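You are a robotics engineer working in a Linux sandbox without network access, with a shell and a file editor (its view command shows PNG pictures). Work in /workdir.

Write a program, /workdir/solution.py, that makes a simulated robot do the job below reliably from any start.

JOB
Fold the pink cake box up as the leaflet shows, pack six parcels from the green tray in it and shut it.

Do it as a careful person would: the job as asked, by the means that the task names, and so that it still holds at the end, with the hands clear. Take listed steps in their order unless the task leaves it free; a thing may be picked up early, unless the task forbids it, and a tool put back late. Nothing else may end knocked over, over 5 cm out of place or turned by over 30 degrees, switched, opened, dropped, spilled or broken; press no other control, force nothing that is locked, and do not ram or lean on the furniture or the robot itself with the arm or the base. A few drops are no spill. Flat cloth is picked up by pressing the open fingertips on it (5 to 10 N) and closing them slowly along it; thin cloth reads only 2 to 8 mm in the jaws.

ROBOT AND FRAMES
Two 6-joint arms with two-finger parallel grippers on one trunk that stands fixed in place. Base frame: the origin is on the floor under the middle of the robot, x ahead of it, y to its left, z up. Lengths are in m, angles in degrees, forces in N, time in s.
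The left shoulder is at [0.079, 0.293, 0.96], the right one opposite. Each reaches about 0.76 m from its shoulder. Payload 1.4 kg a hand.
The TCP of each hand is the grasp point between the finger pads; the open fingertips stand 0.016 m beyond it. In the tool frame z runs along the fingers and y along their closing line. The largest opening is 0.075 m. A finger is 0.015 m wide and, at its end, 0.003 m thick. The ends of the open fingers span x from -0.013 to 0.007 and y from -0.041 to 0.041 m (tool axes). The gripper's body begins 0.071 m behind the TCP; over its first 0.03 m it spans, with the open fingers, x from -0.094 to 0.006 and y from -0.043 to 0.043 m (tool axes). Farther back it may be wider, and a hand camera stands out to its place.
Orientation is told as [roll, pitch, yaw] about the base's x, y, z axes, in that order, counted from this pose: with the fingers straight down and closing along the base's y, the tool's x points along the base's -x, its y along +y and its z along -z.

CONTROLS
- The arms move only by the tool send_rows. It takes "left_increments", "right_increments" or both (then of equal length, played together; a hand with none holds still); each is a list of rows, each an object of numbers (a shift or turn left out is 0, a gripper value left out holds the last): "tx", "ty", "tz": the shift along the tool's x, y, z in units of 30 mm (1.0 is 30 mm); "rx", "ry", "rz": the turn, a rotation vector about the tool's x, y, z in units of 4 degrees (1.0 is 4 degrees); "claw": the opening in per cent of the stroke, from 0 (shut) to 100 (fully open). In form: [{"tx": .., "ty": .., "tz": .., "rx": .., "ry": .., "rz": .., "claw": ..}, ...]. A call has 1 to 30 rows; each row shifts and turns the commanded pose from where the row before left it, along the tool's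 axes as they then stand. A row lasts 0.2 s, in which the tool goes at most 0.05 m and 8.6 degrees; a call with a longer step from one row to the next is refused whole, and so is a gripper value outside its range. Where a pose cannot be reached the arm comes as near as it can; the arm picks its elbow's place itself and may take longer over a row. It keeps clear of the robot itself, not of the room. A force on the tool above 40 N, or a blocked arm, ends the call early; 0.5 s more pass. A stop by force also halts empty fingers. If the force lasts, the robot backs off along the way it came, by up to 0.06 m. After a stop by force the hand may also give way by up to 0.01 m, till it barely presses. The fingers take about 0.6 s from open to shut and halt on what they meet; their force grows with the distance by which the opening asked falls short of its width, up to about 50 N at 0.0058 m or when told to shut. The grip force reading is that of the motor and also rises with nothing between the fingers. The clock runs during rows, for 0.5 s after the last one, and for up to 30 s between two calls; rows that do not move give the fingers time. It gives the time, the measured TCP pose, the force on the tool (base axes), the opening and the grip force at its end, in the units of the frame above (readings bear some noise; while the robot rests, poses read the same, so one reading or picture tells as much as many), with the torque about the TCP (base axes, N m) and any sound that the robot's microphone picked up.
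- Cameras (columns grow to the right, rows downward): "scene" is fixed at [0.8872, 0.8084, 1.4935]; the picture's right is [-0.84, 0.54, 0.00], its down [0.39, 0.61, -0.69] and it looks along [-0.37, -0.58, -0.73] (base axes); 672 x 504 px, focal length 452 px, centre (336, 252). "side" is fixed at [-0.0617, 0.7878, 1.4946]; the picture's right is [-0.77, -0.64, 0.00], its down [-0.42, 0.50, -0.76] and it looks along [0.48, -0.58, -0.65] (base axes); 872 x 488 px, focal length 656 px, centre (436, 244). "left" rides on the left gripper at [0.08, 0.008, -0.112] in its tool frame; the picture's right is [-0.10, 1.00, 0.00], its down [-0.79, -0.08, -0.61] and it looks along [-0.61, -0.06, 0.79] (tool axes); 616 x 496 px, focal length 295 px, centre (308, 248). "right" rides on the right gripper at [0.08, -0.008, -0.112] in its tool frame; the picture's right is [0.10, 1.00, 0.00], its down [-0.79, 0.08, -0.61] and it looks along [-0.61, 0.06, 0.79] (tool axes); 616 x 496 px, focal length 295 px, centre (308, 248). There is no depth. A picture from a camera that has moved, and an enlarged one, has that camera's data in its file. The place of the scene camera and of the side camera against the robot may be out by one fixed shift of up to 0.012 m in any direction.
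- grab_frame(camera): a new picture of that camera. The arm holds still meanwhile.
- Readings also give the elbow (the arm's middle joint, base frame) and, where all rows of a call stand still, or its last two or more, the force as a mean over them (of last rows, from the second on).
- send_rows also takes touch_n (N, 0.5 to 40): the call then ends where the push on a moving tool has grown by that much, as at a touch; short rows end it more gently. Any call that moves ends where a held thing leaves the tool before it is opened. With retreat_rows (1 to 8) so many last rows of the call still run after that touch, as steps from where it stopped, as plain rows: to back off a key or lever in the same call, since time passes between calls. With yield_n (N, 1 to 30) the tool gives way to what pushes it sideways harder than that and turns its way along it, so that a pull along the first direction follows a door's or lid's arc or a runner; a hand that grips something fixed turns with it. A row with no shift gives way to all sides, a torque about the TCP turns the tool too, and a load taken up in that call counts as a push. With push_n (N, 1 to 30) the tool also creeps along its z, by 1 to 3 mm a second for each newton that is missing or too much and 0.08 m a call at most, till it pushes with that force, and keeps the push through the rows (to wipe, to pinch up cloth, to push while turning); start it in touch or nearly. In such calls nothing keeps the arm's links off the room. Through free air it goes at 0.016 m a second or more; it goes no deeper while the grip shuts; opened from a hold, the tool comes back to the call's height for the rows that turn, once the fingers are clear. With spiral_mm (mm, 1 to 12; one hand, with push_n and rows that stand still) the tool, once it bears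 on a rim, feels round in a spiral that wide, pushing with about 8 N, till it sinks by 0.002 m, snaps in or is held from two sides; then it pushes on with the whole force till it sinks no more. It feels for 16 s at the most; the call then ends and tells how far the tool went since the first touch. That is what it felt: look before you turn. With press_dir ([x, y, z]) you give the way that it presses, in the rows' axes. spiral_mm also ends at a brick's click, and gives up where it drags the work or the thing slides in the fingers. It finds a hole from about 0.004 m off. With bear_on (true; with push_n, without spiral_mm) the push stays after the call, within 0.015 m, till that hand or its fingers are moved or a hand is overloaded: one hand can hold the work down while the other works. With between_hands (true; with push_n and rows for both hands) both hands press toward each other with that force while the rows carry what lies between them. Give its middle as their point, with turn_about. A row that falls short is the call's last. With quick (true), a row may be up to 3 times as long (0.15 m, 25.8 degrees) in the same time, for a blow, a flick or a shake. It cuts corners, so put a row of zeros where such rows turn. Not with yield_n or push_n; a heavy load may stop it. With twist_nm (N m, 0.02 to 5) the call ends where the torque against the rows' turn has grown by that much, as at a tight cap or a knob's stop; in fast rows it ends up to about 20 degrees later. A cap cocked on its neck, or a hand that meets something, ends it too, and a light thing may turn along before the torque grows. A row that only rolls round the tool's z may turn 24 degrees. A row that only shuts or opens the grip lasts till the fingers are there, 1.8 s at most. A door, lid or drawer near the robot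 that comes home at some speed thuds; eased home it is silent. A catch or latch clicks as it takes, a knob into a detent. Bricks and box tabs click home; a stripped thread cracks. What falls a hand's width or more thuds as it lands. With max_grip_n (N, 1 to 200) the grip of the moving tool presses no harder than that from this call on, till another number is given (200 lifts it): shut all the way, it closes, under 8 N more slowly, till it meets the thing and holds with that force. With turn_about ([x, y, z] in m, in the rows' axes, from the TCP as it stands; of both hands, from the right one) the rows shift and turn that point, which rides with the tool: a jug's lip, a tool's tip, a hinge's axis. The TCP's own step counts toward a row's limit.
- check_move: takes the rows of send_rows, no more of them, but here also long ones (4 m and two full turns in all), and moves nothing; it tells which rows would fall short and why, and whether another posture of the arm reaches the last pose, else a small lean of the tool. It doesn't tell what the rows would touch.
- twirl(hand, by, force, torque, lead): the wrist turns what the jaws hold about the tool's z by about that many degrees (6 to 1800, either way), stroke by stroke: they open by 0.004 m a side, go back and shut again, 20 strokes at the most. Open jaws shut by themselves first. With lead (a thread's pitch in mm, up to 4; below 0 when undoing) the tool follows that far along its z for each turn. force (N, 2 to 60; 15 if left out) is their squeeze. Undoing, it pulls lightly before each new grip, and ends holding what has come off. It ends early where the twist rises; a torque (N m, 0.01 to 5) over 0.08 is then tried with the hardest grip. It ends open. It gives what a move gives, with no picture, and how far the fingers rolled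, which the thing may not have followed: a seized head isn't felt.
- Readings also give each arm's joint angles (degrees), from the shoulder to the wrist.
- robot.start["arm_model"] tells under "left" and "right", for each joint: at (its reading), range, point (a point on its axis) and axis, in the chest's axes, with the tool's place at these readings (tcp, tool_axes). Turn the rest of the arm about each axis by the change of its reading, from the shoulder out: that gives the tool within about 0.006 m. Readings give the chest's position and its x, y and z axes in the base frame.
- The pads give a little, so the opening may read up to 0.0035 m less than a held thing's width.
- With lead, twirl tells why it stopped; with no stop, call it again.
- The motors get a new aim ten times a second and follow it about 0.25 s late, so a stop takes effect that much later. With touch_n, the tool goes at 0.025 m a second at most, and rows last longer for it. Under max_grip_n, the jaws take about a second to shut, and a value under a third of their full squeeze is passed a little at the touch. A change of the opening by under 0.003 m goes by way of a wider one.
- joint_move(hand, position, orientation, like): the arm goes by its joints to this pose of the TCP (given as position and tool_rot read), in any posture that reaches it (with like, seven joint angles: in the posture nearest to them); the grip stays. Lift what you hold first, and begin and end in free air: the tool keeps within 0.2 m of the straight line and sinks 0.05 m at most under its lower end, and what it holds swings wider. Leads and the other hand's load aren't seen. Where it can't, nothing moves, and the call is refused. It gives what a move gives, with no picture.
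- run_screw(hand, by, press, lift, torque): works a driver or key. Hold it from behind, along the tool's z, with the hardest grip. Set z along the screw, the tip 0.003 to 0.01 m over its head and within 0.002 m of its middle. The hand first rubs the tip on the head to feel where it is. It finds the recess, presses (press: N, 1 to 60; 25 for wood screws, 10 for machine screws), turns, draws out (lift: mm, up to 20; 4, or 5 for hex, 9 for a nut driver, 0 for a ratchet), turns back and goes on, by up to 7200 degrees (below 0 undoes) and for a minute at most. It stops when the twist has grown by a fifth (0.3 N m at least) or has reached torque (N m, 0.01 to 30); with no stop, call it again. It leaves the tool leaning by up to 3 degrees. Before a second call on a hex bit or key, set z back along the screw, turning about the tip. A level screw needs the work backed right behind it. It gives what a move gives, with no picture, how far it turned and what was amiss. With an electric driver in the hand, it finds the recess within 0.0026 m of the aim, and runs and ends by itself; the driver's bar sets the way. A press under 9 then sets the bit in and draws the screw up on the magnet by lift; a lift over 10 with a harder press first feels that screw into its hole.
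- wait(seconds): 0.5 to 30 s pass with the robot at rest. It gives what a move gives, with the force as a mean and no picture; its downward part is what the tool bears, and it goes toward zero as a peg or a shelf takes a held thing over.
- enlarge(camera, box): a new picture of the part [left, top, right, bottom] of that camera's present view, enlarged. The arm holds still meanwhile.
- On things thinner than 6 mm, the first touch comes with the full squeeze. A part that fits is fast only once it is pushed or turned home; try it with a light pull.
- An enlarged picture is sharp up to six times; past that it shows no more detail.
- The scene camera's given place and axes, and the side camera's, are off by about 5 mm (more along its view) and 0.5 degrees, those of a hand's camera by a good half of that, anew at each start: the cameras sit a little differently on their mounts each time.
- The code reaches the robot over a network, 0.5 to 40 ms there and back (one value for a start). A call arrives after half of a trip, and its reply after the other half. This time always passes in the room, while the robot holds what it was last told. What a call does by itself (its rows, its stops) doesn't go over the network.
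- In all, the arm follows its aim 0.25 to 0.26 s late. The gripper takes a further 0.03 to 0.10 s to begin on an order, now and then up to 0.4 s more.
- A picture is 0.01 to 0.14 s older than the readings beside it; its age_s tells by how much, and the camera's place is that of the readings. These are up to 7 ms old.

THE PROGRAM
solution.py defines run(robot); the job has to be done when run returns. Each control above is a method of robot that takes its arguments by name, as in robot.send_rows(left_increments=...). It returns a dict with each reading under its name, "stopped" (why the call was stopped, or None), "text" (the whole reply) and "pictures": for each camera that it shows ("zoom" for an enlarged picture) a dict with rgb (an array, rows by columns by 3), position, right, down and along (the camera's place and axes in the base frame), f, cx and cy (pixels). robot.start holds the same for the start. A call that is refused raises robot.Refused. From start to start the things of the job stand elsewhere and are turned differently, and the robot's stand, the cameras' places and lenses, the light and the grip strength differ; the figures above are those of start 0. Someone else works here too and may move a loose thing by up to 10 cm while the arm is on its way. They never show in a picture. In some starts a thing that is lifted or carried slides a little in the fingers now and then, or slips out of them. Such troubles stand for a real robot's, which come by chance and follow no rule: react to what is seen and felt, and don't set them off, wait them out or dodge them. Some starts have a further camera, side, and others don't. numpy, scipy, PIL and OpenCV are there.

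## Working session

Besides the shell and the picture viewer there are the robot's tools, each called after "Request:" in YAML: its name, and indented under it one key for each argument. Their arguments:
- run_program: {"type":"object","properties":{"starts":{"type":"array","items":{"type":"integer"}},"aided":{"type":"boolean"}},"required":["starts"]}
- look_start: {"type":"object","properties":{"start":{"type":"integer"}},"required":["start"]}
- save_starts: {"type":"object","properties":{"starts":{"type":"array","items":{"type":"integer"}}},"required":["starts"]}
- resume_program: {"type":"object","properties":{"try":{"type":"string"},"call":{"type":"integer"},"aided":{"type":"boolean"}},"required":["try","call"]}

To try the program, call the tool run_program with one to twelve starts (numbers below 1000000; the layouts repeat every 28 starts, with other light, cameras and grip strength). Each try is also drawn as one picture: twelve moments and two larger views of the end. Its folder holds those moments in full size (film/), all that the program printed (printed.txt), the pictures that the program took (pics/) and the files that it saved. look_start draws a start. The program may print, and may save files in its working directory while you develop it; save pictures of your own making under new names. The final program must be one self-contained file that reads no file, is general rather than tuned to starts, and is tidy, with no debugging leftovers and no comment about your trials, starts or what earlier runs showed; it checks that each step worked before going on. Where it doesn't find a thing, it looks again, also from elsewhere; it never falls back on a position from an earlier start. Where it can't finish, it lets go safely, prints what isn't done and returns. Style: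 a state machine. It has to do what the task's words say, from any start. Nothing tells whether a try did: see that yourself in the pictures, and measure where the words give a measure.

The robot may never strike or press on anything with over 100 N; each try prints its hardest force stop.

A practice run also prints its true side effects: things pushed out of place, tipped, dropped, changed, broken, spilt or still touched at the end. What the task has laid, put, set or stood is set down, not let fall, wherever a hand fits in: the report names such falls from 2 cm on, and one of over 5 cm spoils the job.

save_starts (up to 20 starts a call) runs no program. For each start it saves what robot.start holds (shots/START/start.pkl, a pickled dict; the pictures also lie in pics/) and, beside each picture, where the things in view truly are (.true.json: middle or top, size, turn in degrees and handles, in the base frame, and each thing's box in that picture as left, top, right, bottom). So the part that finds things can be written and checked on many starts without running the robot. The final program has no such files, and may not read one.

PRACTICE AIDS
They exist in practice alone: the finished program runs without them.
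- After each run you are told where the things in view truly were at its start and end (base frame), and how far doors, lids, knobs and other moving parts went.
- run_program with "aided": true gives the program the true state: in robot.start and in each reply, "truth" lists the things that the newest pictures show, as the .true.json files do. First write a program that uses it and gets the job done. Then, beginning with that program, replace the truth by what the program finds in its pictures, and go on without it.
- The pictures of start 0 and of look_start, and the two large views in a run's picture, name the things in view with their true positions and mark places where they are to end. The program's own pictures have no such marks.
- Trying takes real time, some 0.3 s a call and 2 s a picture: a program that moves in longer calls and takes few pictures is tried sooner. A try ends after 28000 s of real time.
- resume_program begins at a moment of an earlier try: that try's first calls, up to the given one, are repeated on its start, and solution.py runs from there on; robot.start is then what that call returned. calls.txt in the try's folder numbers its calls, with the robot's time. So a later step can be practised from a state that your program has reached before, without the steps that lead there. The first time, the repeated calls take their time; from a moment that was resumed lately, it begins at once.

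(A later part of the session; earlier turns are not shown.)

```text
truly, at the start (base frame, m): pink cake box middle [0.482, 0.17, 0.721], turned -11.0 degrees; parcel middle [0.381, -0.371, 0.733], turned -24.0 degrees; pink cake box inside top [0.483, 0.172, 0.723], turned -11.0 degrees; parcel middle [0.434, -0.224, 0.733], turned -23.0 degrees; parcel middle [0.407, -0.298, 0.733], turned -15.0 degrees; parcel middle [0.345, -0.193, 0.733], turned -18.0 degrees; parcel middle [0.292, -0.34, 0.733], turned -17.0 degrees; parcel middle [0.319, -0.266, 0.733], turned -22.0 degrees; pink cake box left front ear middle [0.344, 0.083, 0.721], turned to -0.0 degrees (shut 90.0, open 0.0); pink cake box inner wall middle [0.45, 0.007, 0.721], turned to -0.0 degrees (shut 90.0, open 0.0); pink cake box wall top middle [0.455, 0.034, 0.721], turned to -0.0 degrees (shut 90.0, open 0.0); pink cake box front wall middle [0.461, 0.061, 0.721], turned to -0.0 degrees (shut 90.0, open 0.0); pink cake box left side middle [0.365, 0.193, 0.721], turned to 0.0 degrees (shut 90.0, open 0.0); green tray middle [0.363, -0.282, 0.726], turned -20.0 degrees; pink cake box right front ear middle [0.577, 0.037, 0.721], turned to -0.0 degrees (shut 90.0, open 0.0); pink cake box left back ear middle [0.387, 0.302, 0.721], turned to 0.0 degrees (shut 90.0, open 0.0)
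truly, at the end (base frame, m): pink cake box middle [0.38, 0.078, 0.721], turned 5.0 degrees; parcel middle [0.381, -0.371, 0.733], turned -24.0 degrees; pink cake box inside top [0.38, 0.08, 0.723], turned 5.0 degrees; parcel middle [0.434, -0.224, 0.733], turned -23.0 degrees; parcel middle [0.407, -0.298, 0.733], turned -15.0 degrees; parcel middle [0.345, -0.193, 0.733], turned -18.0 degrees; parcel middle [0.292, -0.34, 0.733], turned -17.0 degrees; parcel middle [0.319, -0.266, 0.733], turned -22.0 degrees; pink cake box lid flap middle [0.358, 0.32, 0.879], turned to 61.9 degrees (shut 90.0, open 0.0); pink cake box left lid wing middle [0.275, 0.245, 0.823], turned to 93.4 degrees (shut 90.0, open 0.0); pink cake box lid middle [0.363, 0.263, 0.807], turned to -0.0 degrees (shut 90.0, open 0.0); pink cake box right lid wing middle [0.452, 0.261, 0.823], turned to 93.0 degrees (shut 90.0, open 0.0); green tray middle [0.363, -0.282, 0.726], turned -20.0 degrees; pink cake box back wall middle [0.37, 0.183, 0.738], turned to 40.7 degrees (shut 90.0, open 0.0); pink cake box left back ear middle [0.306, 0.155, 0.746], turned to 88.7 degrees (shut 90.0, open 0.0); pink cake box right back ear middle [0.439, 0.168, 0.746], turned to 89.3 degrees (shut 90.0, open 0.0)
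truly, parts that move: pink cake box left front ear turns from 90 (shut) to 0 (open) degrees: -0 at the start, -38.2 to 155.1 on the way, 89.6 at the end; pink cake box inner wall turns from 90 (shut) to 0 (open) degrees: -0 at the start, -0 to 109.3 on the way, 93.2 at the end; pink cake box wall top turns from 90 (shut) to 0 (open) degrees: -0 at the start, -0.3 to 97.5 on the way, 86 at the end; pink cake box front wall turns from 90 (shut) to 0 (open) degrees: -0 at the start, -1.7 to 90.5 on the way, 89.4 at the end; pink cake box left side turns from 90 (shut) to 0 (open) degrees: 0 at the start, 0 to 150.8 on the way, 90.1 at the end; pink cake box right front ear turns from 90 (shut) to 0 (open) degrees: -0 at the start, -33.3 to 156.1 on the way, 89.6 at the end; pink cake box left back ear turns from 90 (shut) to 0 (open) degrees: 0 at the start, -38.7 to 155.9 on the way, 88.7 at the end; pink cake box back wall turns from 90 (shut) to 0 (open) degrees: -0 at the start, -0.6 to 53 on the way, 40.7 at the end
615 END recover t=1054 {'lid_flaps': 2, 'back': 5}

start 7: the program ran to its end; ended at 798 s after 485 calls; force stops 3, the hardest at 47 N; side effects: cake box inner is still touched; picture: runs/071_start7/film.png
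truly, at the start (base frame, m): pink cake box middle [0.383, 0.287, 0.721], turned 20.0 degrees; parcel middle [0.362, -0.089, 0.733], turned 84.0 degrees; pink cake box inside top [0.382, 0.288, 0.723], turned 20.0 degrees; parcel middle [0.517, -0.112, 0.733], turned 85.0 degrees; parcel middle [0.453, -0.007, 0.733], turned 87.0 degrees; parcel middle [0.376, 0.004, 0.733], turned 79.0 degrees; parcel middle [0.53, -0.019, 0.733], turned 78.0 degrees; parcel middle [0.439, -0.1, 0.733], turned 80.0 degrees; pink cake box left front ear middle [0.309, 0.14, 0.721], turned to -0.0 degrees (shut 90.0, open 0.0); pink cake box front wall middle [0.421, 0.182, 0.721], turned to -0.0 degrees (shut 90.0, open 0.0); pink cake box wall top middle [0.43, 0.156, 0.721], turned to -0.0 degrees (shut 90.0, open 0.0); pink cake box inner wall middle [0.44, 0.13, 0.721], turned to -0.0 degrees (shut 90.0, open 0.0); pink cake box left side middle [0.271, 0.246, 0.721], turned to 0.0 degrees (shut 90.0, open 0.0); pink cake box right front ear middle [0.533, 0.221, 0.721], turned to -0.0 degrees (shut 90.0, open 0.0); pink cake box right side middle [0.495, 0.327, 0.721], turned to 0.0 degrees (shut 90.0, open 0.0); pink cake box left back ear middle [0.233, 0.35, 0.721], turned to 0.0 degrees (shut 90.0, open 0.0)
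truly, at the end (base frame, m): pink cake box middle [0.421, 0.306, 0.721], turned -12.0 degrees; parcel middle [0.362, -0.089, 0.733], turned 84.0 degrees; pink cake box inside top [0.422, 0.308, 0.723], turned -12.0 degrees; parcel middle [0.517, -0.112, 0.733], turned 85.0 degrees; parcel middle [0.453, -0.007, 0.733], turned 87.0 degrees; parcel middle [0.376, 0.004, 0.733], turned 79.0 degrees; parcel middle [0.53, -0.019, 0.733], turned 78.0 degrees; parcel middle [0.439, -0.1, 0.733], turned 80.0 degrees; pink cake box inner wall middle [0.395, 0.187, 0.792], turned to 6.5 degrees (shut 90.0, open 0.0); pink cake box wall top middle [0.397, 0.194, 0.766], turned to 12.7 degrees (shut 90.0, open 0.0); pink cake box left front ear middle [0.337, 0.237, 0.748], turned to 84.4 degrees (shut 90.0, open 0.0); pink cake box right front ear middle [0.469, 0.21, 0.748], turned to 88.9 degrees (shut 90.0, open 0.0); pink cake box front wall middle [0.4, 0.208, 0.742], turned to 56.3 degrees (shut 90.0, open 0.0); pink cake box right side middle [0.515, 0.286, 0.746], turned to 86.6 degrees (shut 90.0, open 0.0); pink cake box left side middle [0.327, 0.327, 0.746], turned to 85.1 degrees (shut 90.0, open 0.0); pink cake box right back ear middle [0.506, 0.374, 0.748], turned to 88.8 degrees (shut 90.0, open 0.0)
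truly, parts that move: pink cake box left front ear turns from 90 (shut) to 0 (open) degrees: -0 at the start, -48.9 to 94.1 on the way, 84.4 at the end; pink cake box front wall turns from 90 (shut) to 0 (open) degrees: -0 at the start, -2.8 to 90.5 on the way, 56.3 at the end; pink cake box wall top turns from 90 (shut) to 0 (open) degrees: -0 at the start, -0.2 to 27.7 on the way, 12.7 at the end; pink cake box inner wall turns from 90 (shut) to 0 (open) degrees: -0 at the start, -0.1 to 17.9 on the way, 6.5 at the end; pink cake box left side turns from 90 (shut) to 0 (open) degrees: 0 at the start, 0 to 153.7 on the way, 85.1 at the end; pink cake box right front ear turns from 90 (shut) to 0 (open) degrees: -0 at the start, -29.1 to 155.7 on the way, 88.9 at the end; pink cake box right side turns from 90 (shut) to 0 (open) degrees: 0 at the start, 0 to 148.7 on the way, 86.6 at the end; pink cake box left back ear turns from 90 (shut) to 0 (open) degrees: 0 at the start, -49.3 to 156 on the way, 88.4 at the end
477 END recover t=798 {'ears': 1, 'latch': 5, 'front': 1}

start 8: the program ran to its end; ended at 1075 s after 648 calls; force stops 3, the hardest at 40 N; side effects: none; picture: runs/071_start8/film.png
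truly, at the start (base frame, m): pink cake box middle [0.491, 0.158, 0.721], turned 8.0 degrees; parcel middle [0.644, -0.219, 0.733], turned 70.0 degrees; pink cake box inside top [0.491, 0.16, 0.723], turned 8.0 degrees; parcel middle [0.494, -0.176, 0.733], turned 71.0 degrees; parcel middle [0.569, -0.198, 0.733], turned 79.0 degrees; parcel middle [0.543, -0.288, 0.733], turned 72.0 degrees; parcel middle [0.468, -0.267, 0.733], turned 76.0 degrees; parcel middle [0.618, -0.309, 0.733], turned 77.0 degrees; pink cake box left front ear middle [0.389, 0.03, 0.721], turned to -0.0 degrees (shut 90.0, open 0.0); pink cake box left side middle [0.373, 0.141, 0.721], turned to 0.0 degrees (shut 90.0, open 0.0); pink cake box front wall middle [0.507, 0.048, 0.721], turned to -0.0 degrees (shut 90.0, open 0.0); pink cake box wall top middle [0.511, 0.02, 0.721], turned to -0.0 degrees (shut 90.0, open 0.0); pink cake box left back ear middle [0.358, 0.251, 0.721], turned to 0.0 degrees (shut 90.0, open 0.0); pink cake box inner wall middle [0.514, -0.007, 0.721], turned to -0.0 degrees (shut 90.0, open 0.0); pink cake box back wall middle [0.476, 0.268, 0.721], turned to -0.0 degrees (shut 90.0, open 0.0); pink cake box left lid wing middle [0.353, 0.361, 0.721], turned to 0.0 degrees (shut 90.0, open 0.0)
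truly, at the end (base frame, m): pink cake box middle [0.429, 0.047, 0.721], turned -8.0 degrees; parcel middle [0.644, -0.219, 0.733], turned 70.0 degrees; pink cake box inside top [0.429, 0.049, 0.723], turned -8.0 degrees; parcel middle [0.494, -0.176, 0.733], turned 71.0 degrees; parcel middle [0.569, -0.198, 0.733], turned 79.0 degrees; parcel middle [0.543, -0.288, 0.733], turned 72.0 degrees; parcel middle [0.468, -0.267, 0.733], turned 76.0 degrees; parcel middle [0.618, -0.309, 0.733], turned 77.0 degrees; pink cake box lid flap middle [0.463, 0.278, 0.875], turned to 62.7 degrees (shut 90.0, open 0.0); pink cake box left lid wing middle [0.365, 0.234, 0.81], turned to 88.1 degrees (shut 90.0, open 0.0); pink cake box lid middle [0.456, 0.233, 0.795], turned to 34.9 degrees (shut 90.0, open 0.0); pink cake box right lid wing middle [0.543, 0.208, 0.81], turned to 91.7 degrees (shut 90.0, open 0.0); pink cake box left back ear middle [0.375, 0.14, 0.746], turned to 87.6 degrees (shut 90.0, open 0.0); pink cake box back wall middle [0.445, 0.157, 0.728], turned to 14.1 degrees (shut 90.0, open 0.0); pink cake box right back ear middle [0.508, 0.12, 0.746], turned to 89.2 degrees (shut 90.0, open 0.0); pink cake box left side middle [0.335, 0.061, 0.746], turned to 89.7 degrees (shut 90.0, open 0.0)
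truly, parts that move: pink cake box left front ear turns from 90 (shut) to 0 (open) degrees: -0 at the start, -25 to 156.2 on the way, 89.6 at the end; pink cake box left side turns from 90 (shut) to 0 (open) degrees: 0 at the start, 0 to 146.9 on the way, 89.7 at the end; pink cake box front wall turns from 90 (shut) to 0 (open) degrees: -0 at the start, -1.8 to 90.6 on the way, 89.4 at the end; pink cake box wall top turns from 90 (shut) to 0 (open) degrees: -0 at the start, -0.3 to 98 on the way, 86.7 at the end; pink cake box left back ear turns from 90 (shut) to 0 (open) degrees: 0 at the start, -25.3 to 154.9 on the way, 87.6 at the end; pink cake box inner wall turns from 90 (shut) to 0 (open) degrees: -0 at the start, -0 to 109.4 on the way, 92.5 at the end; pink cake box back wall turns from 90 (shut) to 0 (open) degrees: -0 at the start, -0.4 to 16.7 on the way, 14.1 at the end; pink cake box left lid wing turns from 90 (shut) to 0 (open) degrees: 0 at the start, 0 to 153.2 on the way, 88.1 at the end
648 END recover t=1075 {'ears': 2, 'lid_flaps': 1, 'back': 4}

start 9: the program ran to its end; ended at 1018 s after 596 calls; force stops 2, the hardest at 54 N; side effects: none; picture: runs/071_start9/film.png
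truly, at the start (base frame, m): pink cake box middle [0.481, 0.121, 0.721], turned 20.0 degrees; parcel middle [0.572, -0.372, 0.733], turned 170.0 degrees; pink cake box inside top [0.48, 0.122, 0.723], turned 20.0 degrees; parcel middle [0.588, -0.296, 0.733], turned 166.0 degrees; parcel middle [0.604, -0.22, 0.733], turned 171.0 degrees; parcel middle [0.496, -0.276, 0.733], turned 173.0 degrees; parcel middle [0.512, -0.2, 0.733], turned 164.0 degrees; parcel middle [0.48, -0.353, 0.733], turned 165.0 degrees; pink cake box left side middle [0.369, 0.08, 0.721], turned to 0.0 degrees (shut 90.0, open 0.0); pink cake box left back ear middle [0.331, 0.184, 0.721], turned to 0.0 degrees (shut 90.0, open 0.0); pink cake box left front ear middle [0.408, -0.026, 0.721], turned to -0.0 degrees (shut 90.0, open 0.0); pink cake box back wall middle [0.443, 0.225, 0.721], turned to -0.0 degrees (shut 90.0, open 0.0); pink cake box front wall middle [0.519, 0.016, 0.721], turned to -0.0 degrees (shut 90.0, open 0.0); pink cake box wall top middle [0.529, -0.01, 0.721], turned to -0.0 degrees (shut 90.0, open 0.0); pink cake box left lid wing middle [0.303, 0.291, 0.721], turned to 0.0 degrees (shut 90.0, open 0.0); pink cake box inner wall middle [0.538, -0.036, 0.721], turned to -0.0 degrees (shut 90.0, open 0.0)
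truly, at the end (base frame, m): pink cake box middle [0.396, 0.055, 0.721], turned -4.0 degrees; parcel middle [0.572, -0.372, 0.733], turned 170.0 degrees; pink cake box inside top [0.396, 0.057, 0.723], turned -4.0 degrees; parcel middle [0.588, -0.296, 0.733], turned 166.0 degrees; parcel middle [0.604, -0.22, 0.733], turned 171.0 degrees; parcel middle [0.496, -0.276, 0.733], turned 173.0 degrees; parcel middle [0.512, -0.2, 0.733], turned 164.0 degrees; parcel middle [0.48, -0.353, 0.733], turned 165.0 degrees; pink cake box lid flap middle [0.413, 0.283, 0.887], turned to 60.9 degrees (shut 90.0, open 0.0); pink cake box left lid wing middle [0.321, 0.232, 0.82], turned to 96.2 degrees (shut 90.0, open 0.0); pink cake box lid middle [0.41, 0.238, 0.805], turned to 24.6 degrees (shut 90.0, open 0.0); pink cake box right lid wing middle [0.497, 0.219, 0.82], turned to 93.5 degrees (shut 90.0, open 0.0); pink cake box left back ear middle [0.335, 0.144, 0.746], turned to 87.7 degrees (shut 90.0, open 0.0); pink cake box back wall middle [0.404, 0.164, 0.732], turned to 25.5 degrees (shut 90.0, open 0.0); pink cake box right back ear middle [0.47, 0.134, 0.746], turned to 88.3 degrees (shut 90.0, open 0.0); pink cake box left side middle [0.302, 0.062, 0.746], turned to 89.1 degrees (shut 90.0, open 0.0)
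truly, parts that move: pink cake box left side turns from 90 (shut) to 0 (open) degrees: 0 at the start, 0 to 151.9 on the way, 89.1 at the end; pink cake box left back ear turns from 90 (shut) to 0 (open) degrees: 0 at the start, -42.7 to 156.1 on the way, 87.7 at the end; pink cake box left front ear turns from 90 (shut) to 0 (open) degrees: -0 at the start, -42.3 to 156 on the way, 89.6 at the end; pink cake box back wall turns from 90 (shut) to 0 (open) degrees: -0 at the start, -0.2 to 37.1 on the way, 25.5 at the end; pink cake box front wall turns from 90 (shut) to 0 (open) degrees: -0 at the start, -1.8 to 90.6 on the way, 89.4 at the end; pink cake box wall top turns from 90 (shut) to 0 (open) degrees: -0 at the start, -0.3 to 98.6 on the way, 84.6 at the end; pink cake box left lid wing turns from 90 (shut) to 0 (open) degrees: 0 at the start, 0 to 163.2 on the way, 96.2 at the end; pink cake box inner wall turns from 90 (shut) to 0 (open) degrees: -0 at the start, -0 to 111.3 on the way, 94.5 at the end
596 END recover t=1018 {'lid_flaps': 1, 'back': 6}

start 12: the program ran to its end; ended at 1256 s after 759 calls; force stops 5, the hardest at 47 N; side effects: none; picture: runs/071_start12/film.png
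truly, at the start (base frame, m): pink cake box middle [0.479, 0.197, 0.721], turned 22.0 degrees; parcel middle [0.505, -0.123, 0.733], turned -45.0 degrees; pink cake box inside top [0.479, 0.199, 0.723], turned 22.0 degrees; parcel middle [0.391, -0.23, 0.733], turned -44.0 degrees; parcel middle [0.455, -0.299, 0.733], turned -51.0 degrees; parcel middle [0.448, -0.177, 0.733], turned -49.0 degrees; parcel middle [0.569, -0.192, 0.733], turned -50.0 degrees; parcel middle [0.512, -0.245, 0.733], turned -42.0 degrees; pink cake box left side middle [0.369, 0.154, 0.721], turned to 0.0 degrees (shut 90.0, open 0.0); green tray middle [0.48, -0.211, 0.726], turned -47.0 degrees; pink cake box left front ear middle [0.41, 0.049, 0.721], turned to -0.0 degrees (shut 90.0, open 0.0); pink cake box left back ear middle [0.328, 0.257, 0.721], turned to 0.0 degrees (shut 90.0, open 0.0); pink cake box front wall middle [0.52, 0.094, 0.721], turned to -0.0 degrees (shut 90.0, open 0.0); pink cake box wall top middle [0.531, 0.068, 0.721], turned to -0.0 degrees (shut 90.0, open 0.0); pink cake box inner wall middle [0.541, 0.042, 0.721], turned to -0.0 degrees (shut 90.0, open 0.0); pink cake box back wall middle [0.439, 0.301, 0.721], turned to -0.0 degrees (shut 90.0, open 0.0)
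truly, at the end (base frame, m): pink cake box middle [0.387, 0.062, 0.721], turned -2.0 degrees; parcel middle [0.505, -0.123, 0.733], turned -45.0 degrees; pink cake box inside top [0.387, 0.064, 0.723], turned -2.0 degrees; parcel middle [0.391, -0.23, 0.733], turned -44.0 degrees; parcel middle [0.455, -0.299, 0.733], turned -51.0 degrees; parcel middle [0.448, -0.177, 0.733], turned -49.0 degrees; parcel middle [0.569, -0.192, 0.733], turned -50.0 degrees; parcel middle [0.512, -0.245, 0.733], turned -42.0 degrees; pink cake box lid flap middle [0.394, 0.308, 0.877], turned to 61.2 degrees (shut 90.0, open 0.0); pink cake box left lid wing middle [0.303, 0.242, 0.822], turned to 93.6 degrees (shut 90.0, open 0.0); pink cake box lid middle [0.392, 0.249, 0.805], turned to -0.1 degrees (shut 90.0, open 0.0); pink cake box right lid wing middle [0.481, 0.237, 0.822], turned to 91.9 degrees (shut 90.0, open 0.0); pink cake box left back ear middle [0.322, 0.148, 0.746], turned to 88.6 degrees (shut 90.0, open 0.0); pink cake box back wall middle [0.39, 0.168, 0.737], turned to 40.0 degrees (shut 90.0, open 0.0); pink cake box right back ear middle [0.456, 0.144, 0.746], turned to 89.6 degrees (shut 90.0, open 0.0); pink cake box left side middle [0.292, 0.065, 0.746], turned to 89.0 degrees (shut 90.0, open 0.0)
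truly, parts that move: pink cake box left side turns from 90 (shut) to 0 (open) degrees: 0 at the start, 0 to 147.9 on the way, 89 at the end; pink cake box left front ear turns from 90 (shut) to 0 (open) degrees: -0 at the start, -27.7 to 155.9 on the way, 89.6 at the end; pink cake box left back ear turns from 90 (shut) to 0 (open) degrees: 0 at the start, -27.8 to 155.7 on the way, 88.6 at the end; pink cake box front wall turns from 90 (shut) to 0 (open) degrees: -0 at the start, -4.7 to 90.6 on the way, 89.4 at the end; pink cake box wall top turns from 90 (shut) to 0 (open) degrees: -0 at the start, -0.4 to 98 on the way, 85.6 at the end; pink cake box inner wall turns from 90 (shut) to 0 (open) degrees: -0 at the start, -0.1 to 110.6 on the way, 93.5 at the end; pink cake box back wall turns from 90 (shut) to 0 (open) degrees: -0 at the start, -0.7 to 58.8 on the way, 40 at the end; pink cake box left lid wing turns from 90 (shut) to 0 (open) degrees: 0 at the start, 0 to 158 on the way, 93.6 at the end
759 END recover t=1256 {'ears': 1, 'lid_flaps': 1, 'back': 5}

start 13: the program ran to its end; ended at 996 s after 567 calls; force stops 0; side effects: none; picture: runs/071_start13/film.png
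truly, at the start (base frame, m): pink cake box middle [0.495, 0.188, 0.721], turned 33.0 degrees; parcel middle [0.588, -0.098, 0.733], turned 17.0 degrees; pink cake box inside top [0.494, 0.189, 0.723], turned 33.0 degrees; parcel middle [0.615, -0.171, 0.733], turned 25.0 degrees; parcel middle [0.5, -0.131, 0.733], turned 22.0 degrees; parcel middle [0.554, -0.277, 0.733], turned 23.0 degrees; parcel middle [0.527, -0.204, 0.733], turned 18.0 degrees; parcel middle [0.642, -0.245, 0.733], turned 16.0 degrees; pink cake box left side middle [0.395, 0.123, 0.721], turned to 0.0 degrees (shut 90.0, open 0.0); pink cake box left back ear middle [0.335, 0.216, 0.721], turned to 0.0 degrees (shut 90.0, open 0.0); pink cake box left front ear middle [0.456, 0.029, 0.721], turned to -0.0 degrees (shut 90.0, open 0.0); pink cake box back wall middle [0.435, 0.281, 0.721], turned to -0.0 degrees (shut 90.0, open 0.0); pink cake box left lid wing middle [0.284, 0.314, 0.721], turned to 0.0 degrees (shut 90.0, open 0.0); pink cake box front wall middle [0.555, 0.094, 0.721], turned to -0.0 degrees (shut 90.0, open 0.0); pink cake box wall top middle [0.57, 0.071, 0.721], turned to -0.0 degrees (shut 90.0, open 0.0); pink cake box lid middle [0.377, 0.37, 0.721], turned to -0.0 degrees (shut 90.0, open 0.0)
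truly, at the end (base frame, m): pink cake box middle [0.339, 0.024, 0.721], turned -18.0 degrees; parcel middle [0.588, -0.098, 0.733], turned 17.0 degrees; pink cake box inside top [0.339, 0.025, 0.723], turned -18.0 degrees; parcel middle [0.615, -0.171, 0.733], turned 25.0 degrees; parcel middle [0.5, -0.131, 0.733], turned 22.0 degrees; parcel middle [0.554, -0.277, 0.733], turned 23.0 degrees; parcel middle [0.527, -0.204, 0.733], turned 18.0 degrees; parcel middle [0.642, -0.245, 0.733], turned 16.0 degrees; pink cake box lid flap middle [0.414, 0.252, 0.882], turned to 61.1 degrees (shut 90.0, open 0.0); pink cake box left lid wing middle [0.308, 0.217, 0.825], turned to 89.6 degrees (shut 90.0, open 0.0); pink cake box lid middle [0.396, 0.199, 0.808], turned to -0.1 degrees (shut 90.0, open 0.0); pink cake box right lid wing middle [0.477, 0.161, 0.825], turned to 95.0 degrees (shut 90.0, open 0.0); pink cake box left back ear middle [0.301, 0.125, 0.746], turned to 88.6 degrees (shut 90.0, open 0.0); pink cake box back wall middle [0.372, 0.124, 0.738], turned to 41.7 degrees (shut 90.0, open 0.0); pink cake box right back ear middle [0.429, 0.082, 0.746], turned to 89.9 degrees (shut 90.0, open 0.0); pink cake box left side middle [0.249, 0.053, 0.746], turned to 88.9 degrees (shut 90.0, open 0.0)
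truly, parts that move: pink cake box left side turns from 90 (shut) to 0 (open) degrees: 0 at the start, 0 to 148.5 on the way, 88.9 at the end; pink cake box left back ear turns from 90 (shut) to 0 (open) degrees: 0 at the start, -29.6 to 155.5 on the way, 88.6 at the end; pink cake box left front ear turns from 90 (shut) to 0 (open) degrees: -0 at the start, -29 to 155.9 on the way, 89.6 at the end; pink cake box back wall turns from 90 (shut) to 0 (open) degrees: -0 at the start, -0.5 to 44.8 on the way, 41.7 at the end; pink cake box left lid wing turns from 90 (shut) to 0 (open) degrees: 0 at the start, 0 to 153 on the way, 89.6 at the end; pink cake box front wall turns from 90 (shut) to 0 (open) degrees: -0 at the start, -1.6 to 90.6 on the way, 89.4 at the end; pink cake box wall top turns from 90 (shut) to 0 (open) degrees: -0 at the start, -0.3 to 96.5 on the way, 83.9 at the end; pink cake box lid turns from 90 (shut) to 0 (open) degrees: -0 at the start, -0.1 to 11.1 on the way, -0.1 at the end
567 END give_up t=996 {'back': 7}

start 23: the program ran to its end; ended at 411 s after 244 calls; force stops 1, the hardest at 40 N; side effects: cake box is still touched; picture: runs/071_start23/film.png
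truly, at the start (base frame, m): pink cake box middle [0.549, 0.25, 0.721], turned 37.0 degrees; parcel middle [0.625, -0.144, 0.733], turned -82.0 degrees; pink cake box inside top [0.548, 0.251, 0.723], turned 37.0 degrees; parcel middle [0.697, -0.045, 0.733], turned -85.0 degrees; parcel middle [0.619, -0.05, 0.733], turned -89.0 degrees; parcel middle [0.541, -0.055, 0.733], turned -84.0 degrees; parcel middle [0.547, -0.149, 0.733], turned -91.0 degrees; parcel middle [0.703, -0.139, 0.733], turned -90.0 degrees; pink cake box left side middle [0.454, 0.178, 0.721], turned to 0.0 degrees (shut 90.0, open 0.0); pink cake box left back ear middle [0.387, 0.267, 0.721], turned to 0.0 degrees (shut 90.0, open 0.0); pink cake box left front ear middle [0.522, 0.089, 0.721], turned to -0.0 degrees (shut 90.0, open 0.0); green tray middle [0.622, -0.097, 0.726], turned -87.0 degrees; pink cake box left lid wing middle [0.329, 0.36, 0.721], turned to 0.0 degrees (shut 90.0, open 0.0); pink cake box back wall middle [0.482, 0.339, 0.721], turned to -0.0 degrees (shut 90.0, open 0.0); pink cake box front wall middle [0.616, 0.161, 0.721], turned to -0.0 degrees (shut 90.0, open 0.0); pink cake box wall top middle [0.633, 0.139, 0.721], turned to -0.0 degrees (shut 90.0, open 0.0)
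truly, at the end (base frame, m): pink cake box middle [0.208, 0.083, 0.093], turned -153.0 degrees; parcel middle [0.625, -0.144, 0.733], turned -82.0 degrees; pink cake box inside top [0.207, 0.084, 0.092], turned -153.0 degrees; parcel middle [0.697, -0.045, 0.733], turned -85.0 degrees; parcel middle [0.619, -0.05, 0.733], turned -89.0 degrees; parcel middle [0.541, -0.055, 0.733], turned -84.0 degrees; parcel middle [0.547, -0.149, 0.733], turned -91.0 degrees; parcel middle [0.703, -0.139, 0.733], turned -90.0 degrees
truly, parts that move: pink cake box left side turns from 90 (shut) to 0 (open) degrees: 0 at the start, 0 to 147.2 on the way, 85.1 at the end; pink cake box left back ear turns from 90 (shut) to 0 (open) degrees: 0 at the start, -26 to 0.2 on the way, -10.2 at the end; pink cake box left front ear turns from 90 (shut) to 0 (open) degrees: -0 at the start, -25.7 to -0 on the way, -10 at the end; pink cake box left lid wing turns from 90 (shut) to 0 (open) degrees: 0 at the start, 0 to 0 on the way, -0 at the end; pink cake box back wall turns from 90 (shut) to 0 (open) degrees: -0 at the start, -0.1 to 0.5 on the way, 0 at the end; pink cake box front wall turns from 90 (shut) to 0 (open) degrees: -0 at the start, -0 to 0.6 on the way, 0 at the end; pink cake box wall top turns from 90 (shut) to 0 (open) degrees: -0 at the start, -0 to 0.3 on the way, 0.2 at the end; pink cake box inner wall turns from 90 (shut) to 0 (open) degrees: -0 at the start, -0 to -0 on the way, -0 at the end
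244 END give_up t=411 {'far_side': 7}

start 24: the program ran to its end; ended at 902 s after 562 calls; force stops 4, the hardest at 40 N; side effects: none; picture: runs/071_start24/film.png
truly, at the start (base frame, m): pink cake box middle [0.459, 0.185, 0.721], turned -6.0 degrees; parcel middle [0.5, -0.338, 0.733], turned 38.0 degrees; pink cake box inside top [0.459, 0.187, 0.723], turned -6.0 degrees; parcel middle [0.454, -0.274, 0.733], turned 33.0 degrees; parcel middle [0.486, -0.156, 0.733], turned 32.0 degrees; parcel middle [0.409, -0.211, 0.733], turned 37.0 degrees; parcel middle [0.531, -0.22, 0.733], turned 40.0 degrees; parcel middle [0.576, -0.283, 0.733], turned 31.0 degrees; pink cake box left front ear middle [0.329, 0.085, 0.721], turned to -0.0 degrees (shut 90.0, open 0.0); pink cake box left side middle [0.34, 0.197, 0.721], turned to 0.0 degrees (shut 90.0, open 0.0); pink cake box front wall middle [0.448, 0.074, 0.721], turned to -0.0 degrees (shut 90.0, open 0.0); pink cake box wall top middle [0.445, 0.046, 0.721], turned to -0.0 degrees (shut 90.0, open 0.0); pink cake box inner wall middle [0.442, 0.019, 0.721], turned to -0.0 degrees (shut 90.0, open 0.0); pink cake box left back ear middle [0.351, 0.307, 0.721], turned to 0.0 degrees (shut 90.0, open 0.0); green tray middle [0.493, -0.247, 0.726], turned 35.0 degrees; pink cake box right front ear middle [0.566, 0.061, 0.721], turned to -0.0 degrees (shut 90.0, open 0.0)
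truly, at the end (base frame, m): pink cake box middle [0.404, 0.318, 0.721], turned -18.0 degrees; parcel middle [0.5, -0.338, 0.733], turned 38.0 degrees; pink cake box inside top [0.405, 0.32, 0.723], turned -18.0 degrees; parcel middle [0.454, -0.274, 0.733], turned 33.0 degrees; parcel middle [0.486, -0.156, 0.733], turned 32.0 degrees; parcel middle [0.409, -0.211, 0.733], turned 37.0 degrees; parcel middle [0.531, -0.22, 0.733], turned 40.0 degrees; parcel middle [0.576, -0.283, 0.733], turned 31.0 degrees; pink cake box wall top middle [0.378, 0.239, 0.771], turned to 83.6 degrees (shut 90.0, open 0.0); pink cake box left front ear middle [0.316, 0.259, 0.746], turned to 89.6 degrees (shut 90.0, open 0.0); pink cake box front wall middle [0.377, 0.236, 0.746], turned to 89.5 degrees (shut 90.0, open 0.0); pink cake box inner wall middle [0.379, 0.242, 0.747], turned to 95.5 degrees (shut 90.0, open 0.0); pink cake box right front ear middle [0.441, 0.218, 0.747], turned to 89.6 degrees (shut 90.0, open 0.0); pink cake box left side middle [0.314, 0.348, 0.746], turned to 89.9 degrees (shut 90.0, open 0.0); pink cake box right side middle [0.494, 0.289, 0.746], turned to 89.0 degrees (shut 90.0, open 0.0); pink cake box left back ear middle [0.366, 0.419, 0.746], turned to 87.6 degrees (shut 90.0, open 0.0)
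truly, parts that move: pink cake box left front ear turns from 90 (shut) to 0 (open) degrees: -0 at the start, -36.7 to 155.9 on the way, 89.6 at the end; pink cake box left side turns from 90 (shut) to 0 (open) degrees: 0 at the start, 0 to 150.6 on the way, 89.9 at the end; pink cake box front wall turns from 90 (shut) to 0 (open) degrees: -0 at the start, -1.6 to 90.5 on the way, 89.5 at the end; pink cake box wall top turns from 90 (shut) to 0 (open) degrees: -0 at the start, -0.2 to 98.4 on the way, 83.6 at the end; pink cake box inner wall turns from 90 (shut) to 0 (open) degrees: -0 at the start, -0 to 110.2 on the way, 95.5 at the end; pink cake box left back ear turns from 90 (shut) to 0 (open) degrees: 0 at the start, -37.1 to 155.6 on the way, 87.6 at the end; pink cake box right front ear turns from 90 (shut) to 0 (open) degrees: -0 at the start, -28.3 to 155.2 on the way, 89.6 at the end; pink cake box back wall turns from 90 (shut) to 0 (open) degrees: -0 at the start, -1 to 0.4 on the way, -0.1 at the end
558 END give_up t=902 {'back': 7}

start 26: the program ran to its end; ended at 1471 s after 864 calls; force stops 0; side effects: none; picture: runs/071_start26/film.png
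truly, at the start (base frame, m): pink cake box middle [0.505, 0.315, 0.721], turned -27.0 degrees; parcel middle [0.527, -0.012, 0.733], turned 173.0 degrees; pink cake box inside top [0.506, 0.317, 0.723], turned -27.0 degrees; parcel middle [0.502, -0.165, 0.733], turned 172.0 degrees; parcel middle [0.435, 0.004, 0.733], turned 166.0 degrees; parcel middle [0.409, -0.15, 0.733], turned 167.0 degrees; parcel middle [0.515, -0.089, 0.733], turned 168.0 degrees; parcel middle [0.422, -0.073, 0.733], turned 175.0 degrees; pink cake box left front ear middle [0.349, 0.268, 0.721], turned to -0.0 degrees (shut 90.0, open 0.0); pink cake box inner wall middle [0.431, 0.166, 0.721], turned to -0.0 degrees (shut 90.0, open 0.0); pink cake box wall top middle [0.443, 0.191, 0.721], turned to -0.0 degrees (shut 90.0, open 0.0); pink cake box front wall middle [0.456, 0.216, 0.721], turned to -0.0 degrees (shut 90.0, open 0.0); pink cake box left side middle [0.399, 0.368, 0.721], turned to 0.0 degrees (shut 90.0, open 0.0); pink cake box right front ear middle [0.561, 0.161, 0.721], turned to -0.0 degrees (shut 90.0, open 0.0); pink cake box left back ear middle [0.448, 0.467, 0.721], turned to 0.0 degrees (shut 90.0, open 0.0); pink cake box right side middle [0.612, 0.262, 0.721], turned to 0.0 degrees (shut 90.0, open 0.0)
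truly, at the end (base frame, m): pink cake box middle [0.374, 0.126, 0.721], turned 10.0 degrees; parcel middle [0.418, 0.175, 0.732], turned 99.0 degrees; pink cake box inside top [0.374, 0.127, 0.723], turned 10.0 degrees; parcel middle [0.315, 0.16, 0.732], turned -80.0 degrees; parcel middle [0.367, 0.171, 0.732], turned -80.0 degrees; parcel middle [0.433, 0.105, 0.732], turned 101.0 degrees; parcel middle [0.331, 0.092, 0.732], turned 102.0 degrees; parcel middle [0.381, 0.102, 0.732], turned 100.0 degrees; pink cake box back wall middle [0.359, 0.212, 0.746], turned to 87.6 degrees (shut 90.0, open 0.0); pink cake box left back ear middle [0.294, 0.197, 0.746], turned to 89.4 degrees (shut 90.0, open 0.0); pink cake box right back ear middle [0.426, 0.219, 0.746], turned to 89.6 degrees (shut 90.0, open 0.0); pink cake box lid middle [0.373, 0.133, 0.767], turned to 94.7 degrees (shut 90.0, open 0.0); pink cake box left lid wing middle [0.286, 0.115, 0.748], turned to 94.3 degrees (shut 90.0, open 0.0); pink cake box left side middle [0.281, 0.11, 0.746], turned to 90.1 degrees (shut 90.0, open 0.0); pink cake box right lid wing middle [0.462, 0.146, 0.748], turned to 88.9 degrees (shut 90.0, open 0.0); pink cake box right side middle [0.467, 0.142, 0.746], turned to 89.6 degrees (shut 90.0, open 0.0)
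truly, parts that move: pink cake box left front ear turns from 90 (shut) to 0 (open) degrees: -0 at the start, -27.3 to 155.1 on the way, 89.6 at the end; pink cake box inner wall turns from 90 (shut) to 0 (open) degrees: -0 at the start, -0.1 to 109.9 on the way, 93.5 at the end; pink cake box wall top turns from 90 (shut) to 0 (open) degrees: -0 at the start, -0.3 to 97.3 on the way, 85.6 at the end; pink cake box front wall turns from 90 (shut) to 0 (open) degrees: -0 at the start, -0.8 to 90.5 on the way, 89.4 at the end; pink cake box left side turns from 90 (shut) to 0 (open) degrees: 0 at the start, 0 to 147.6 on the way, 90.1 at the end; pink cake box right front ear turns from 90 (shut) to 0 (open) degrees: -0 at the start, -28.2 to 156.5 on the way, 89.6 at the end; pink cake box left back ear turns from 90 (shut) to 0 (open) degrees: 0 at the start, -27.6 to 155.9 on the way, 89.4 at the end; pink cake box right side turns from 90 (shut) to 0 (open) degrees: 0 at the start, 0 to 148.5 on the way, 89.6 at the end
864 END done t=1471 {'take': 1}
```

```bash
cd /workdir && cp -r src bak/src_071
for k in 6 8 9 12 13 24; do echo "== $k"; grep -v "  see " runs/071_start$k/log.txt | grep -v "STATE recover" | cut -c1-135 | awk '/STATE (survey|calibrate|near_side|far_side|front)/{next}{print}' | tail -22; done
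```

```text
== 6
169 STOP nip<fold_flap<raise_side<far_side stopped in row 2 (left hand): the force on the tool passed its limit a
198 STATE ears t=333 [370 228 -10] nea=88 far=88 nfe=-17 ffe=-14 fbe=-14
312 STATE latch t=542 [406 230  -9] nea=90 rim=7 inn=11 fro=42 nfe=89 nbe=87 fbe=89
335 STOP roll_front<latch stopped in row 3 (left hand): the held thing left the tool; the comman
350 heard click, click press_rim<latch
356 STATE lid_flaps t=603 [414 228  -9] nea=90 far=89 rim=86 inn=93 fro=89 nfe=90 ffe=90 nbe=87
398 !! Trying to fold the lid's flaps: the box is not where it was
401 STATE lid_flaps t=675 [420 214 -14] nea=90 rim=86 inn=93 fro=89 nfe=90 nbe=87 fbe=88
422 !! Trying to fold the lid's flaps: the left hand cannot reach [0.39 0.46 0.74]
427 STATE lid_flaps t=718 [407 218 -13] nea=90 rim=86 inn=93 fro=89 nfe=90 nbe=87 fbe=88
534 STOP nip<fold_flap<lid_flaps stopped in row 4 (left hand): the held thing left the tool; the comman
541 STATE back t=890 [401 223  -3] nea=90 nw=93 fw=93 nbe=86 fbe=88 tuc=57
575 !! Trying to fold the back wall: the box is not to be found
585 !! Trying to fold the back wall: the box is not to be found
595 !! Trying to fold the back wall: the box is not to be found
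605 !! Trying to fold the back wall: the box is not to be found
615 !! Trying to fold the back wall: the box is not to be found
615 END recover t=1054
== 8
73 STOP nip<fold_flap<raise_side<near_side stopped in row 3 (left hand): the force on the tool passed its limit a
74 STOP nip<fold_flap<raise_side<near_side stopped in row 5 (left hand): the force on the tool passed its limit a
75 STOP nip<fold_flap<raise_side<near_side stopped in row 5 (left hand): the force on the tool passed its limit a
165 STATE ears t=271 [435 251 -14] nea=86 far=87 nfe=-10 ffe=-12 fbe=-12
192 !! Trying to fold the ears in: the box has moved
201 STATE ears t=344 [434 252 -14] nea=86 far=86 nfe=89 nbe=-10 fbe=-12
209 !! Trying to fold the ears in: the box has moved
217 STATE ears t=376 [434 253 -13] nea=86 far=85 nfe=89 nbe=-10 fbe=-12
313 STATE latch t=542 [458 265  -9] nea=86 rim=8 inn=7 fro=44 nfe=89 nbe=88 fbe=90
335 STOP roll_front<latch stopped in row 3 (left hand): the held thing left the tool; the comman
359 heard click, click press_rim<latch
365 STATE lid_flaps t=618 [456 263  -7] nea=89 far=89 rim=87 inn=92 fro=89 nfe=90 ffe=90 fbe=89
478 !! Trying to fold the lid's flaps: the left hand cannot reach [0.42 0.45 0.74]
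483 STATE lid_flaps t=785 [445 240 -12] nea=90 rim=87 inn=92 fro=89 nfe=90 nbe=88 fbe=89
583 STATE back t=928 [450 249 -13] far=89 nw=88 fw=92 nbe=88 fbe=89 tuc=52
618 !! Trying to fold the back wall: the box is not to be found
628 !! Trying to fold the back wall: the box is not to be found
638 !! Trying to fold the back wall: the box is not to be found
648 !! Trying to fold the back wall: the box is not to be found
648 END recover t=1075
== 9
126 STOP nip<fold_flap<raise_side<far_side stopped in row 10 (left hand): the held thing left the tool; the comma
167 STATE ears t=273 [392 224  -8] nea=90 far=86 ffe=-10 nbe=-19 fbe=-10
272 STATE latch t=469 [396 225  -8] nea=90 rim=12 inn=3 fro=41 nfe=89 nbe=89 fbe=90
300 STOP travel<begin<press_rim<latch stopped in row 4 (left hand): the held thing left the tool; the comman
313 heard click, click press_rim<latch
319 STATE lid_flaps t=531 [402 225  -8] nea=89 far=89 rim=85 inn=94 fro=89 nfe=90 ffe=90 nbe=88
355 STOP nip<fold_flap<lid_flaps stopped in row 5 (left hand): the force on the tool passed its limit a
356 STOP nip<fold_flap<lid_flaps stopped in row 7 (left hand): the force on the tool passed its limit a
362 !! Trying to fold the lid's flaps: the box is not where it was
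365 STATE lid_flaps t=621 [405 204 -15] nea=89 far=89 rim=85 inn=94 nfe=90 nbe=88 fbe=88
512 STATE back t=836 [410 219  -8] nea=89 nw=96 fw=94 nbe=88 fbe=88 tuc=57
546 !! Trying to fold the back wall: the box is not to be found
556 !! Trying to fold the back wall: the box is not to be found
566 !! Trying to fold the back wall: the box is not to be found
576 !! Trying to fold the back wall: the box is not to be found
586 !! Trying to fold the back wall: the box is not to be found
596 !! Trying to fold the back wall: the box is not to be found
596 END recover t=1018
== 12
294 !! Trying to fold the ears in: the box is not where it was
297 STATE ears t=528 [435 222 -20] nea=87 far=90 nfe=89 ffe=78 nbe=89
359 STATE latch t=624 [400 229  -9] far=85 rim=13 inn=4 fro=42 ffe=82 nbe=88 fbe=87
390 STOP press_rim<latch stopped in row 1 (left hand): the held thing left the tool; the comman
390 heard click, click press_rim<latch
391 STOP press_rim<latch stopped in row 4 (left hand): the held thing left the tool; the comman
392 STOP press_rim<latch stopped in row 3 (left hand): the held thing left the tool; the comman
393 STOP press_rim<latch stopped in row 5 (left hand): the held thing left the tool; the comman
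400 STATE lid_flaps t=680 [407 228  -9] nea=89 far=90 rim=86 inn=94 fro=89 nfe=90 ffe=90 nbe=88
422 STOP rest<nip<fold_flap<lid_flaps stopped (left hand): the force on the tool passed its limit at 40 N (t
423 OUT OF REACH nip<fold_flap<lid_flaps
424 !! Trying to fold the lid's flaps: the hand has not come free of the near wing flap
429 STATE lid_flaps t=721 [413 228 -12] nea=89 rim=86 inn=94 fro=89 nfe=90 nbe=88 fbe=87
456 STOP nip<fold_flap<lid_flaps stopped in row 8 (left hand): the force on the tool passed its limit a
493 STOP nip<fold_flap<lid_flaps stopped in row 4 (left hand): the force on the tool passed its limit a
691 STATE back t=1104 [404 210  -8] nea=89 nw=94 fw=92 nbe=87 fbe=87 tuc=59
723 !! Trying to fold the back wall: the box is not to be found
732 !! Trying to fold the back wall: the box is not to be found
741 !! Trying to fold the back wall: the box is not to be found
750 !! Trying to fold the back wall: the box is not to be found
759 !! Trying to fold the back wall: the box is not to be found
759 END recover t=1256
== 13
167 STATE ears t=279 [393 224  -8] nea=88 far=87 ffe=-12 nbe=-13 fbe=-12
269 STATE latch t=475 [400 227  -9] nea=89 rim=6 inn=15 fro=42 nfe=89 nbe=88 fbe=90
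292 STOP roll_front<latch stopped in row 3 (left hand): the held thing left the tool; the comman
303 STOP press_rim<latch stopped in row 1 (left hand): the held thing left the tool; the comman
303 heard click, click press_rim<latch
304 STOP press_rim<latch stopped in row 3 (left hand): the held thing left the tool; the comman
305 STOP press_rim<latch stopped in row 3 (left hand): the held thing left the tool; the comman
306 STOP press_rim<latch stopped in row 3 (left hand): the held thing left the tool; the comman
312 STATE lid_flaps t=533 [410 217  -9] nea=89 far=89 rim=84 inn=95 fro=89 nfe=90 ffe=90 nbe=88
394 STOP nip<fold_flap<lid_flaps stopped in row 2 (left hand): the held thing left the tool; the comman
473 STATE back t=791 [404 220  -9] nea=89 nw=90 fw=95 nbe=87 fbe=89 tuc=54
507 !! Trying to fold the back wall: the box is not to be found
517 !! Trying to fold the back wall: the box is not to be found
527 !! Trying to fold the back wall: the box is not to be found
537 !! Trying to fold the back wall: the box is not to be found
547 !! Trying to fold the back wall: the box is not to be found
557 !! Trying to fold the back wall: the box is not to be found
567 !! Trying to fold the back wall: the box is not to be found
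567 END give_up t=996
== 24
492 OUT OF REACH travel<pin<pin_floor<lift_lid<back
492 REFUSED joint_move it found no way there; nothing moved
492 REFUSED joint_move it found no way there; nothing moved
493 OUT OF REACH travel<pin<pin_floor<lift_lid<back
493 REFUSED joint_move it found no way there; nothing moved
493 !! Trying to fold the back wall: the right hand was stopped on its way (the arm did not follow)
495 REFUSED joint_move it found no way there; nothing moved
499 STATE back t=804 [400 258  -7] nea=90 far=89 rim=84 inn=95 fro=89 nfe=90 nbe=88 fbe=89
513 !! Trying to fold the back wall: the box has moved
516 STOP travel<park<recover stopped in row 5 (right hand): the force on the tool passed its limit 
516 !! Trying to fold the back wall: the right hand was stopped on its way (stopped in row 5 (right hand): the force on the tool passed
517 STOP travel<park<recover stopped in row 7 (right hand): the force on the tool passed its limit 
517 !! Trying to fold the back wall: the right hand was stopped on its way (stopped in row 7 (right hand): the force on the tool passed
521 STATE back t=840 [387 298 -10] nea=90 far=89 rim=84 inn=95 fro=89 nfe=90 ffe=90 nbe=88
533 OUT OF REACH travel<pin<pin_floor<lift_lid<back
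535 OUT OF REACH travel<pin<pin_floor<lift_lid<back
536 !! Trying to fold the back wall: the right hand was stopped on its way (the arm did not follow)
542 STATE back t=876 [385 308  -4] nea=90 far=89 rim=84 inn=96 fro=89 nfe=90 ffe=90 nbe=88
555 !! Trying to fold the back wall: the box has moved
558 STOP travel<park<recover stopped in row 5 (right hand): the force on the tool passed its limit 
558 !! Trying to fold the back wall: the right hand was stopped on its way (stopped in row 5 (right hand): the force on the tool passed
558 END give_up t=902
```

```bash
cd /workdir && python3 dev/v.py 071_start6 541 575 bac,lid | cut -c1-170; sed -n '/STATE back/,$p' runs/071_start6/log.txt | head -12 | cut -c1-170; python3 dev/v.py 071_start8 583 612 bac,lid | tail -9| cut -c1-170; sed -n '/STATE back/,/STATE count/p' runs/071_start26/log.txt | cut -c1-150
```

```text
542 travel r23 [-35 -23 26] F[-1 -3 1] w0.0/39 box[-0 0 -1 -0] lid=-0 
545 pin r6 [-40 -26 2] F[0 -2 20] w0.0/39 box[-2 -2 -1 -0] lid=-0 
546 travel l7 [-43 343 48|-42 306 64] F[-4 -4 2] w39.9/0 box[-2 -2 -1 -0] 
549 settle l2 [-44 337 44|-44 301 61] F[-0 1 -1] w39.9/0 box[0 3 -1 -0] 
550 settle l2 [-41 339 45|-41 302 62] F[-2 -2 -1] w39.9/0 box[0 3 -1 -0] 
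551 lift_lid l4 [-35 324 17|-36 288 33] F[-1 -0 1] w39.9/0 box[0 3 -1 -0] lid=-0 
552 lift_lid l25 [-35 291 26|-35 289 25] F[3 2 -0] w2.3/55 box[0 3 -1 -0] lid=-0 
553 lift_lid l7 [-33 312 24|-33 309 25] F[-1 -1 2] w2.3/55 box[1 4 -1 -0] lid=-0 
554 lift_lid l30 [-32 196 195] F[5 1 -0] w1.9/56 box[2 5 -1 -0] lid=14 
555 lift_lid l10 [-35 291 99] F[-2 -1 0] w1.9/55 box[1 7 -1 -0] lid=1 
556 lift_lid l7 [-42 308 162|-42 284 164] F[0 1 -1] w23.9/0 box[1 7 -1 -0] 
560 travel l7 [2 338 73] F[-0 -0 1] w0.0/42 box[0 1 -1 -0] 
561 raise_bac l22 [-2 62 185] F[2 2 1] w0.0/42 box[1 -0 -1 -0] lid=11 
562 raise_bac l [-1 62 185] F[2 2 0] w0.0/42 box[1 -0 -1 -0] lid=11 
563 raise_bac l14 [-0 239 117] F[-2 -2 0] w0.0/42 box[1 -0 -1 -0] lid=0 
564 unpin r5 [-32 -20 41] F[2 3 -2] w0.0/39 box[1 -0 -1 -0] lid=0 
565 travel r22 [-88 -650 193] F[2 -1 1] w0.0/39 box[1 -0 -1 -1] bac=43 lid=0 
566 travel l11 [-38 72 180] F[4 -0 -0] w0.0/42 box[-16 -140 -0 6] bac=53 lid=2 
569 travel l19 [-38 75 222] F[3 2 -0] w0.0/42 box[-15 -149 -0 8] bac=41 lid=-0 
572 travel l30 [-50 16 278] F[-1 0 -3] w0.0/41 box[-15 -149 -0 8] bac=41 lid=-0 
573 travel l1 [-49 18 279] F[-1 1 -1] w0.0/42 box[-15 -149 -0 8] bac=41 lid=-0 
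541 STATE back t=890 [401 223  -3] nea=90 nw=93 fw=93 nbe=86 fbe=88 tuc=57
544   see r pin 0.84/269  d [1 2 0] e [2 2 0]
548   see l lift_lid 0.80,0.81/213  d [-2 -4  0] e [ 0 -2  0]
558   see l lift_lid 0.84,0.86/238  d [1 6 0] e [ 0 -1  0] bac=16 lid=-0
559   see s lift_lid 0.93/240  d [0 0 0] e [ 0 -1  0] bac=16 lid=-0
568   see l find_box 0.06,0.11,0.20/225 BAD d [0 0 0] e [ 23 139  -6] bac=34(53) lid=6(2)
571   see l find_box 0.07,0.07,0.23/190 BAD d [0 0 0] e [ 22 148  -8] bac=34(41) lid=6(-0)
575   see l find_box 0.03,0.27,0.25/172 BAD d [0 0 0] e [ 22 148  -8] bac=34(41) lid=6(-0)
575 !! Trying to fold the back wall: the box is not to be found
575 STATE recover t=971 [402 226  -3] nw=93 fw=93 bac=41 nbe=89 fbe=89 tuc=62
578   see l find_box 0.06,0.07,0.23/205 BAD d [0 0 0] e [ 22 148  -8] bac=34(41) lid=6(-0)
581   see l find_box 0.10,0.10,0.24/190 BAD d [0 0 0] e [ 22 148  -8] bac=34(41) lid=6(-0)
602 travel l12 [2 340 69] F[-5 -6 -0] w0.0/39 box[-6 -2 -1 -0] 
603 raise_bac l22 [2 61 176] F[3 2 -1] w0.0/39 box[-2 -4 -1 -2] lid=69 
604 raise_bac l [2 62 177] F[1 1 -0] w0.0/37 box[-2 -4 -1 -2] lid=69 
605 raise_bac l14 [10 247 119] F[-1 -2 2] w0.0/38 box[-2 -4 -1 -2] lid=47 
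606 unpin r5 [-2 -21 44] F[1 0 -1] w0.0/40 box[-0 -19 0 -0] lid=38 
607 travel r30 [13 -684 194] F[3 0 -0] w0.0/40 box[0 -21 0 -0] bac=8 lid=37 
608 travel r2 [-5 -692 195] F[3 0 0] w0.0/40 box[0 -21 0 -0] bac=8 lid=37 
609 travel l13 [-44 46 165] F[3 1 -1] w0.0/38 box[9 -170 -0 3] bac=17 lid=41 
612 travel l21 [-12 60 223] F[3 3 1] w0.0/39 box[22 -199 -0 7] bac=14 lid=35 
546 STATE back t=896 [395 205  -7] nea=90 nw=95 fw=89 nbe=88 fbe=89 tuc=53
549   see r pin 0.79,0.79/130  d [0 0 0] e [-9  3  0]
553   see l lift_lid 0.86/248  d [-1 -1  0] e [-10   2   0]
563   see l lift_lid 0.77,0.79/222  d [2 2 0] e [-8  1  0] bac=15 lid=1
564   see s lift_lid 0.85/261  d [0 0 0] e [-9  2  0] bac=15 lid=1
573   see l find_box 0.13,0.13,0.41/304 BAD d [0 0 0] e [ 1 79 -2] bac=34(80) lid=6(5)
576   see l find_box 0.10,0.16,0.21/225 BAD d [0 0 0] e [ 6 78 -5] bac=34(71) lid=6(4)
580   see l find_box 0.06,0.06,0.76/263  d [-32 -79  18] e [-6  2  0] bac=33(37) lid=2(-1)
580 STATE count t=975 [365 128  10] far=89 nw=95 fw=89 bac=37 nbe=89 fbe=90 tuc=60
```

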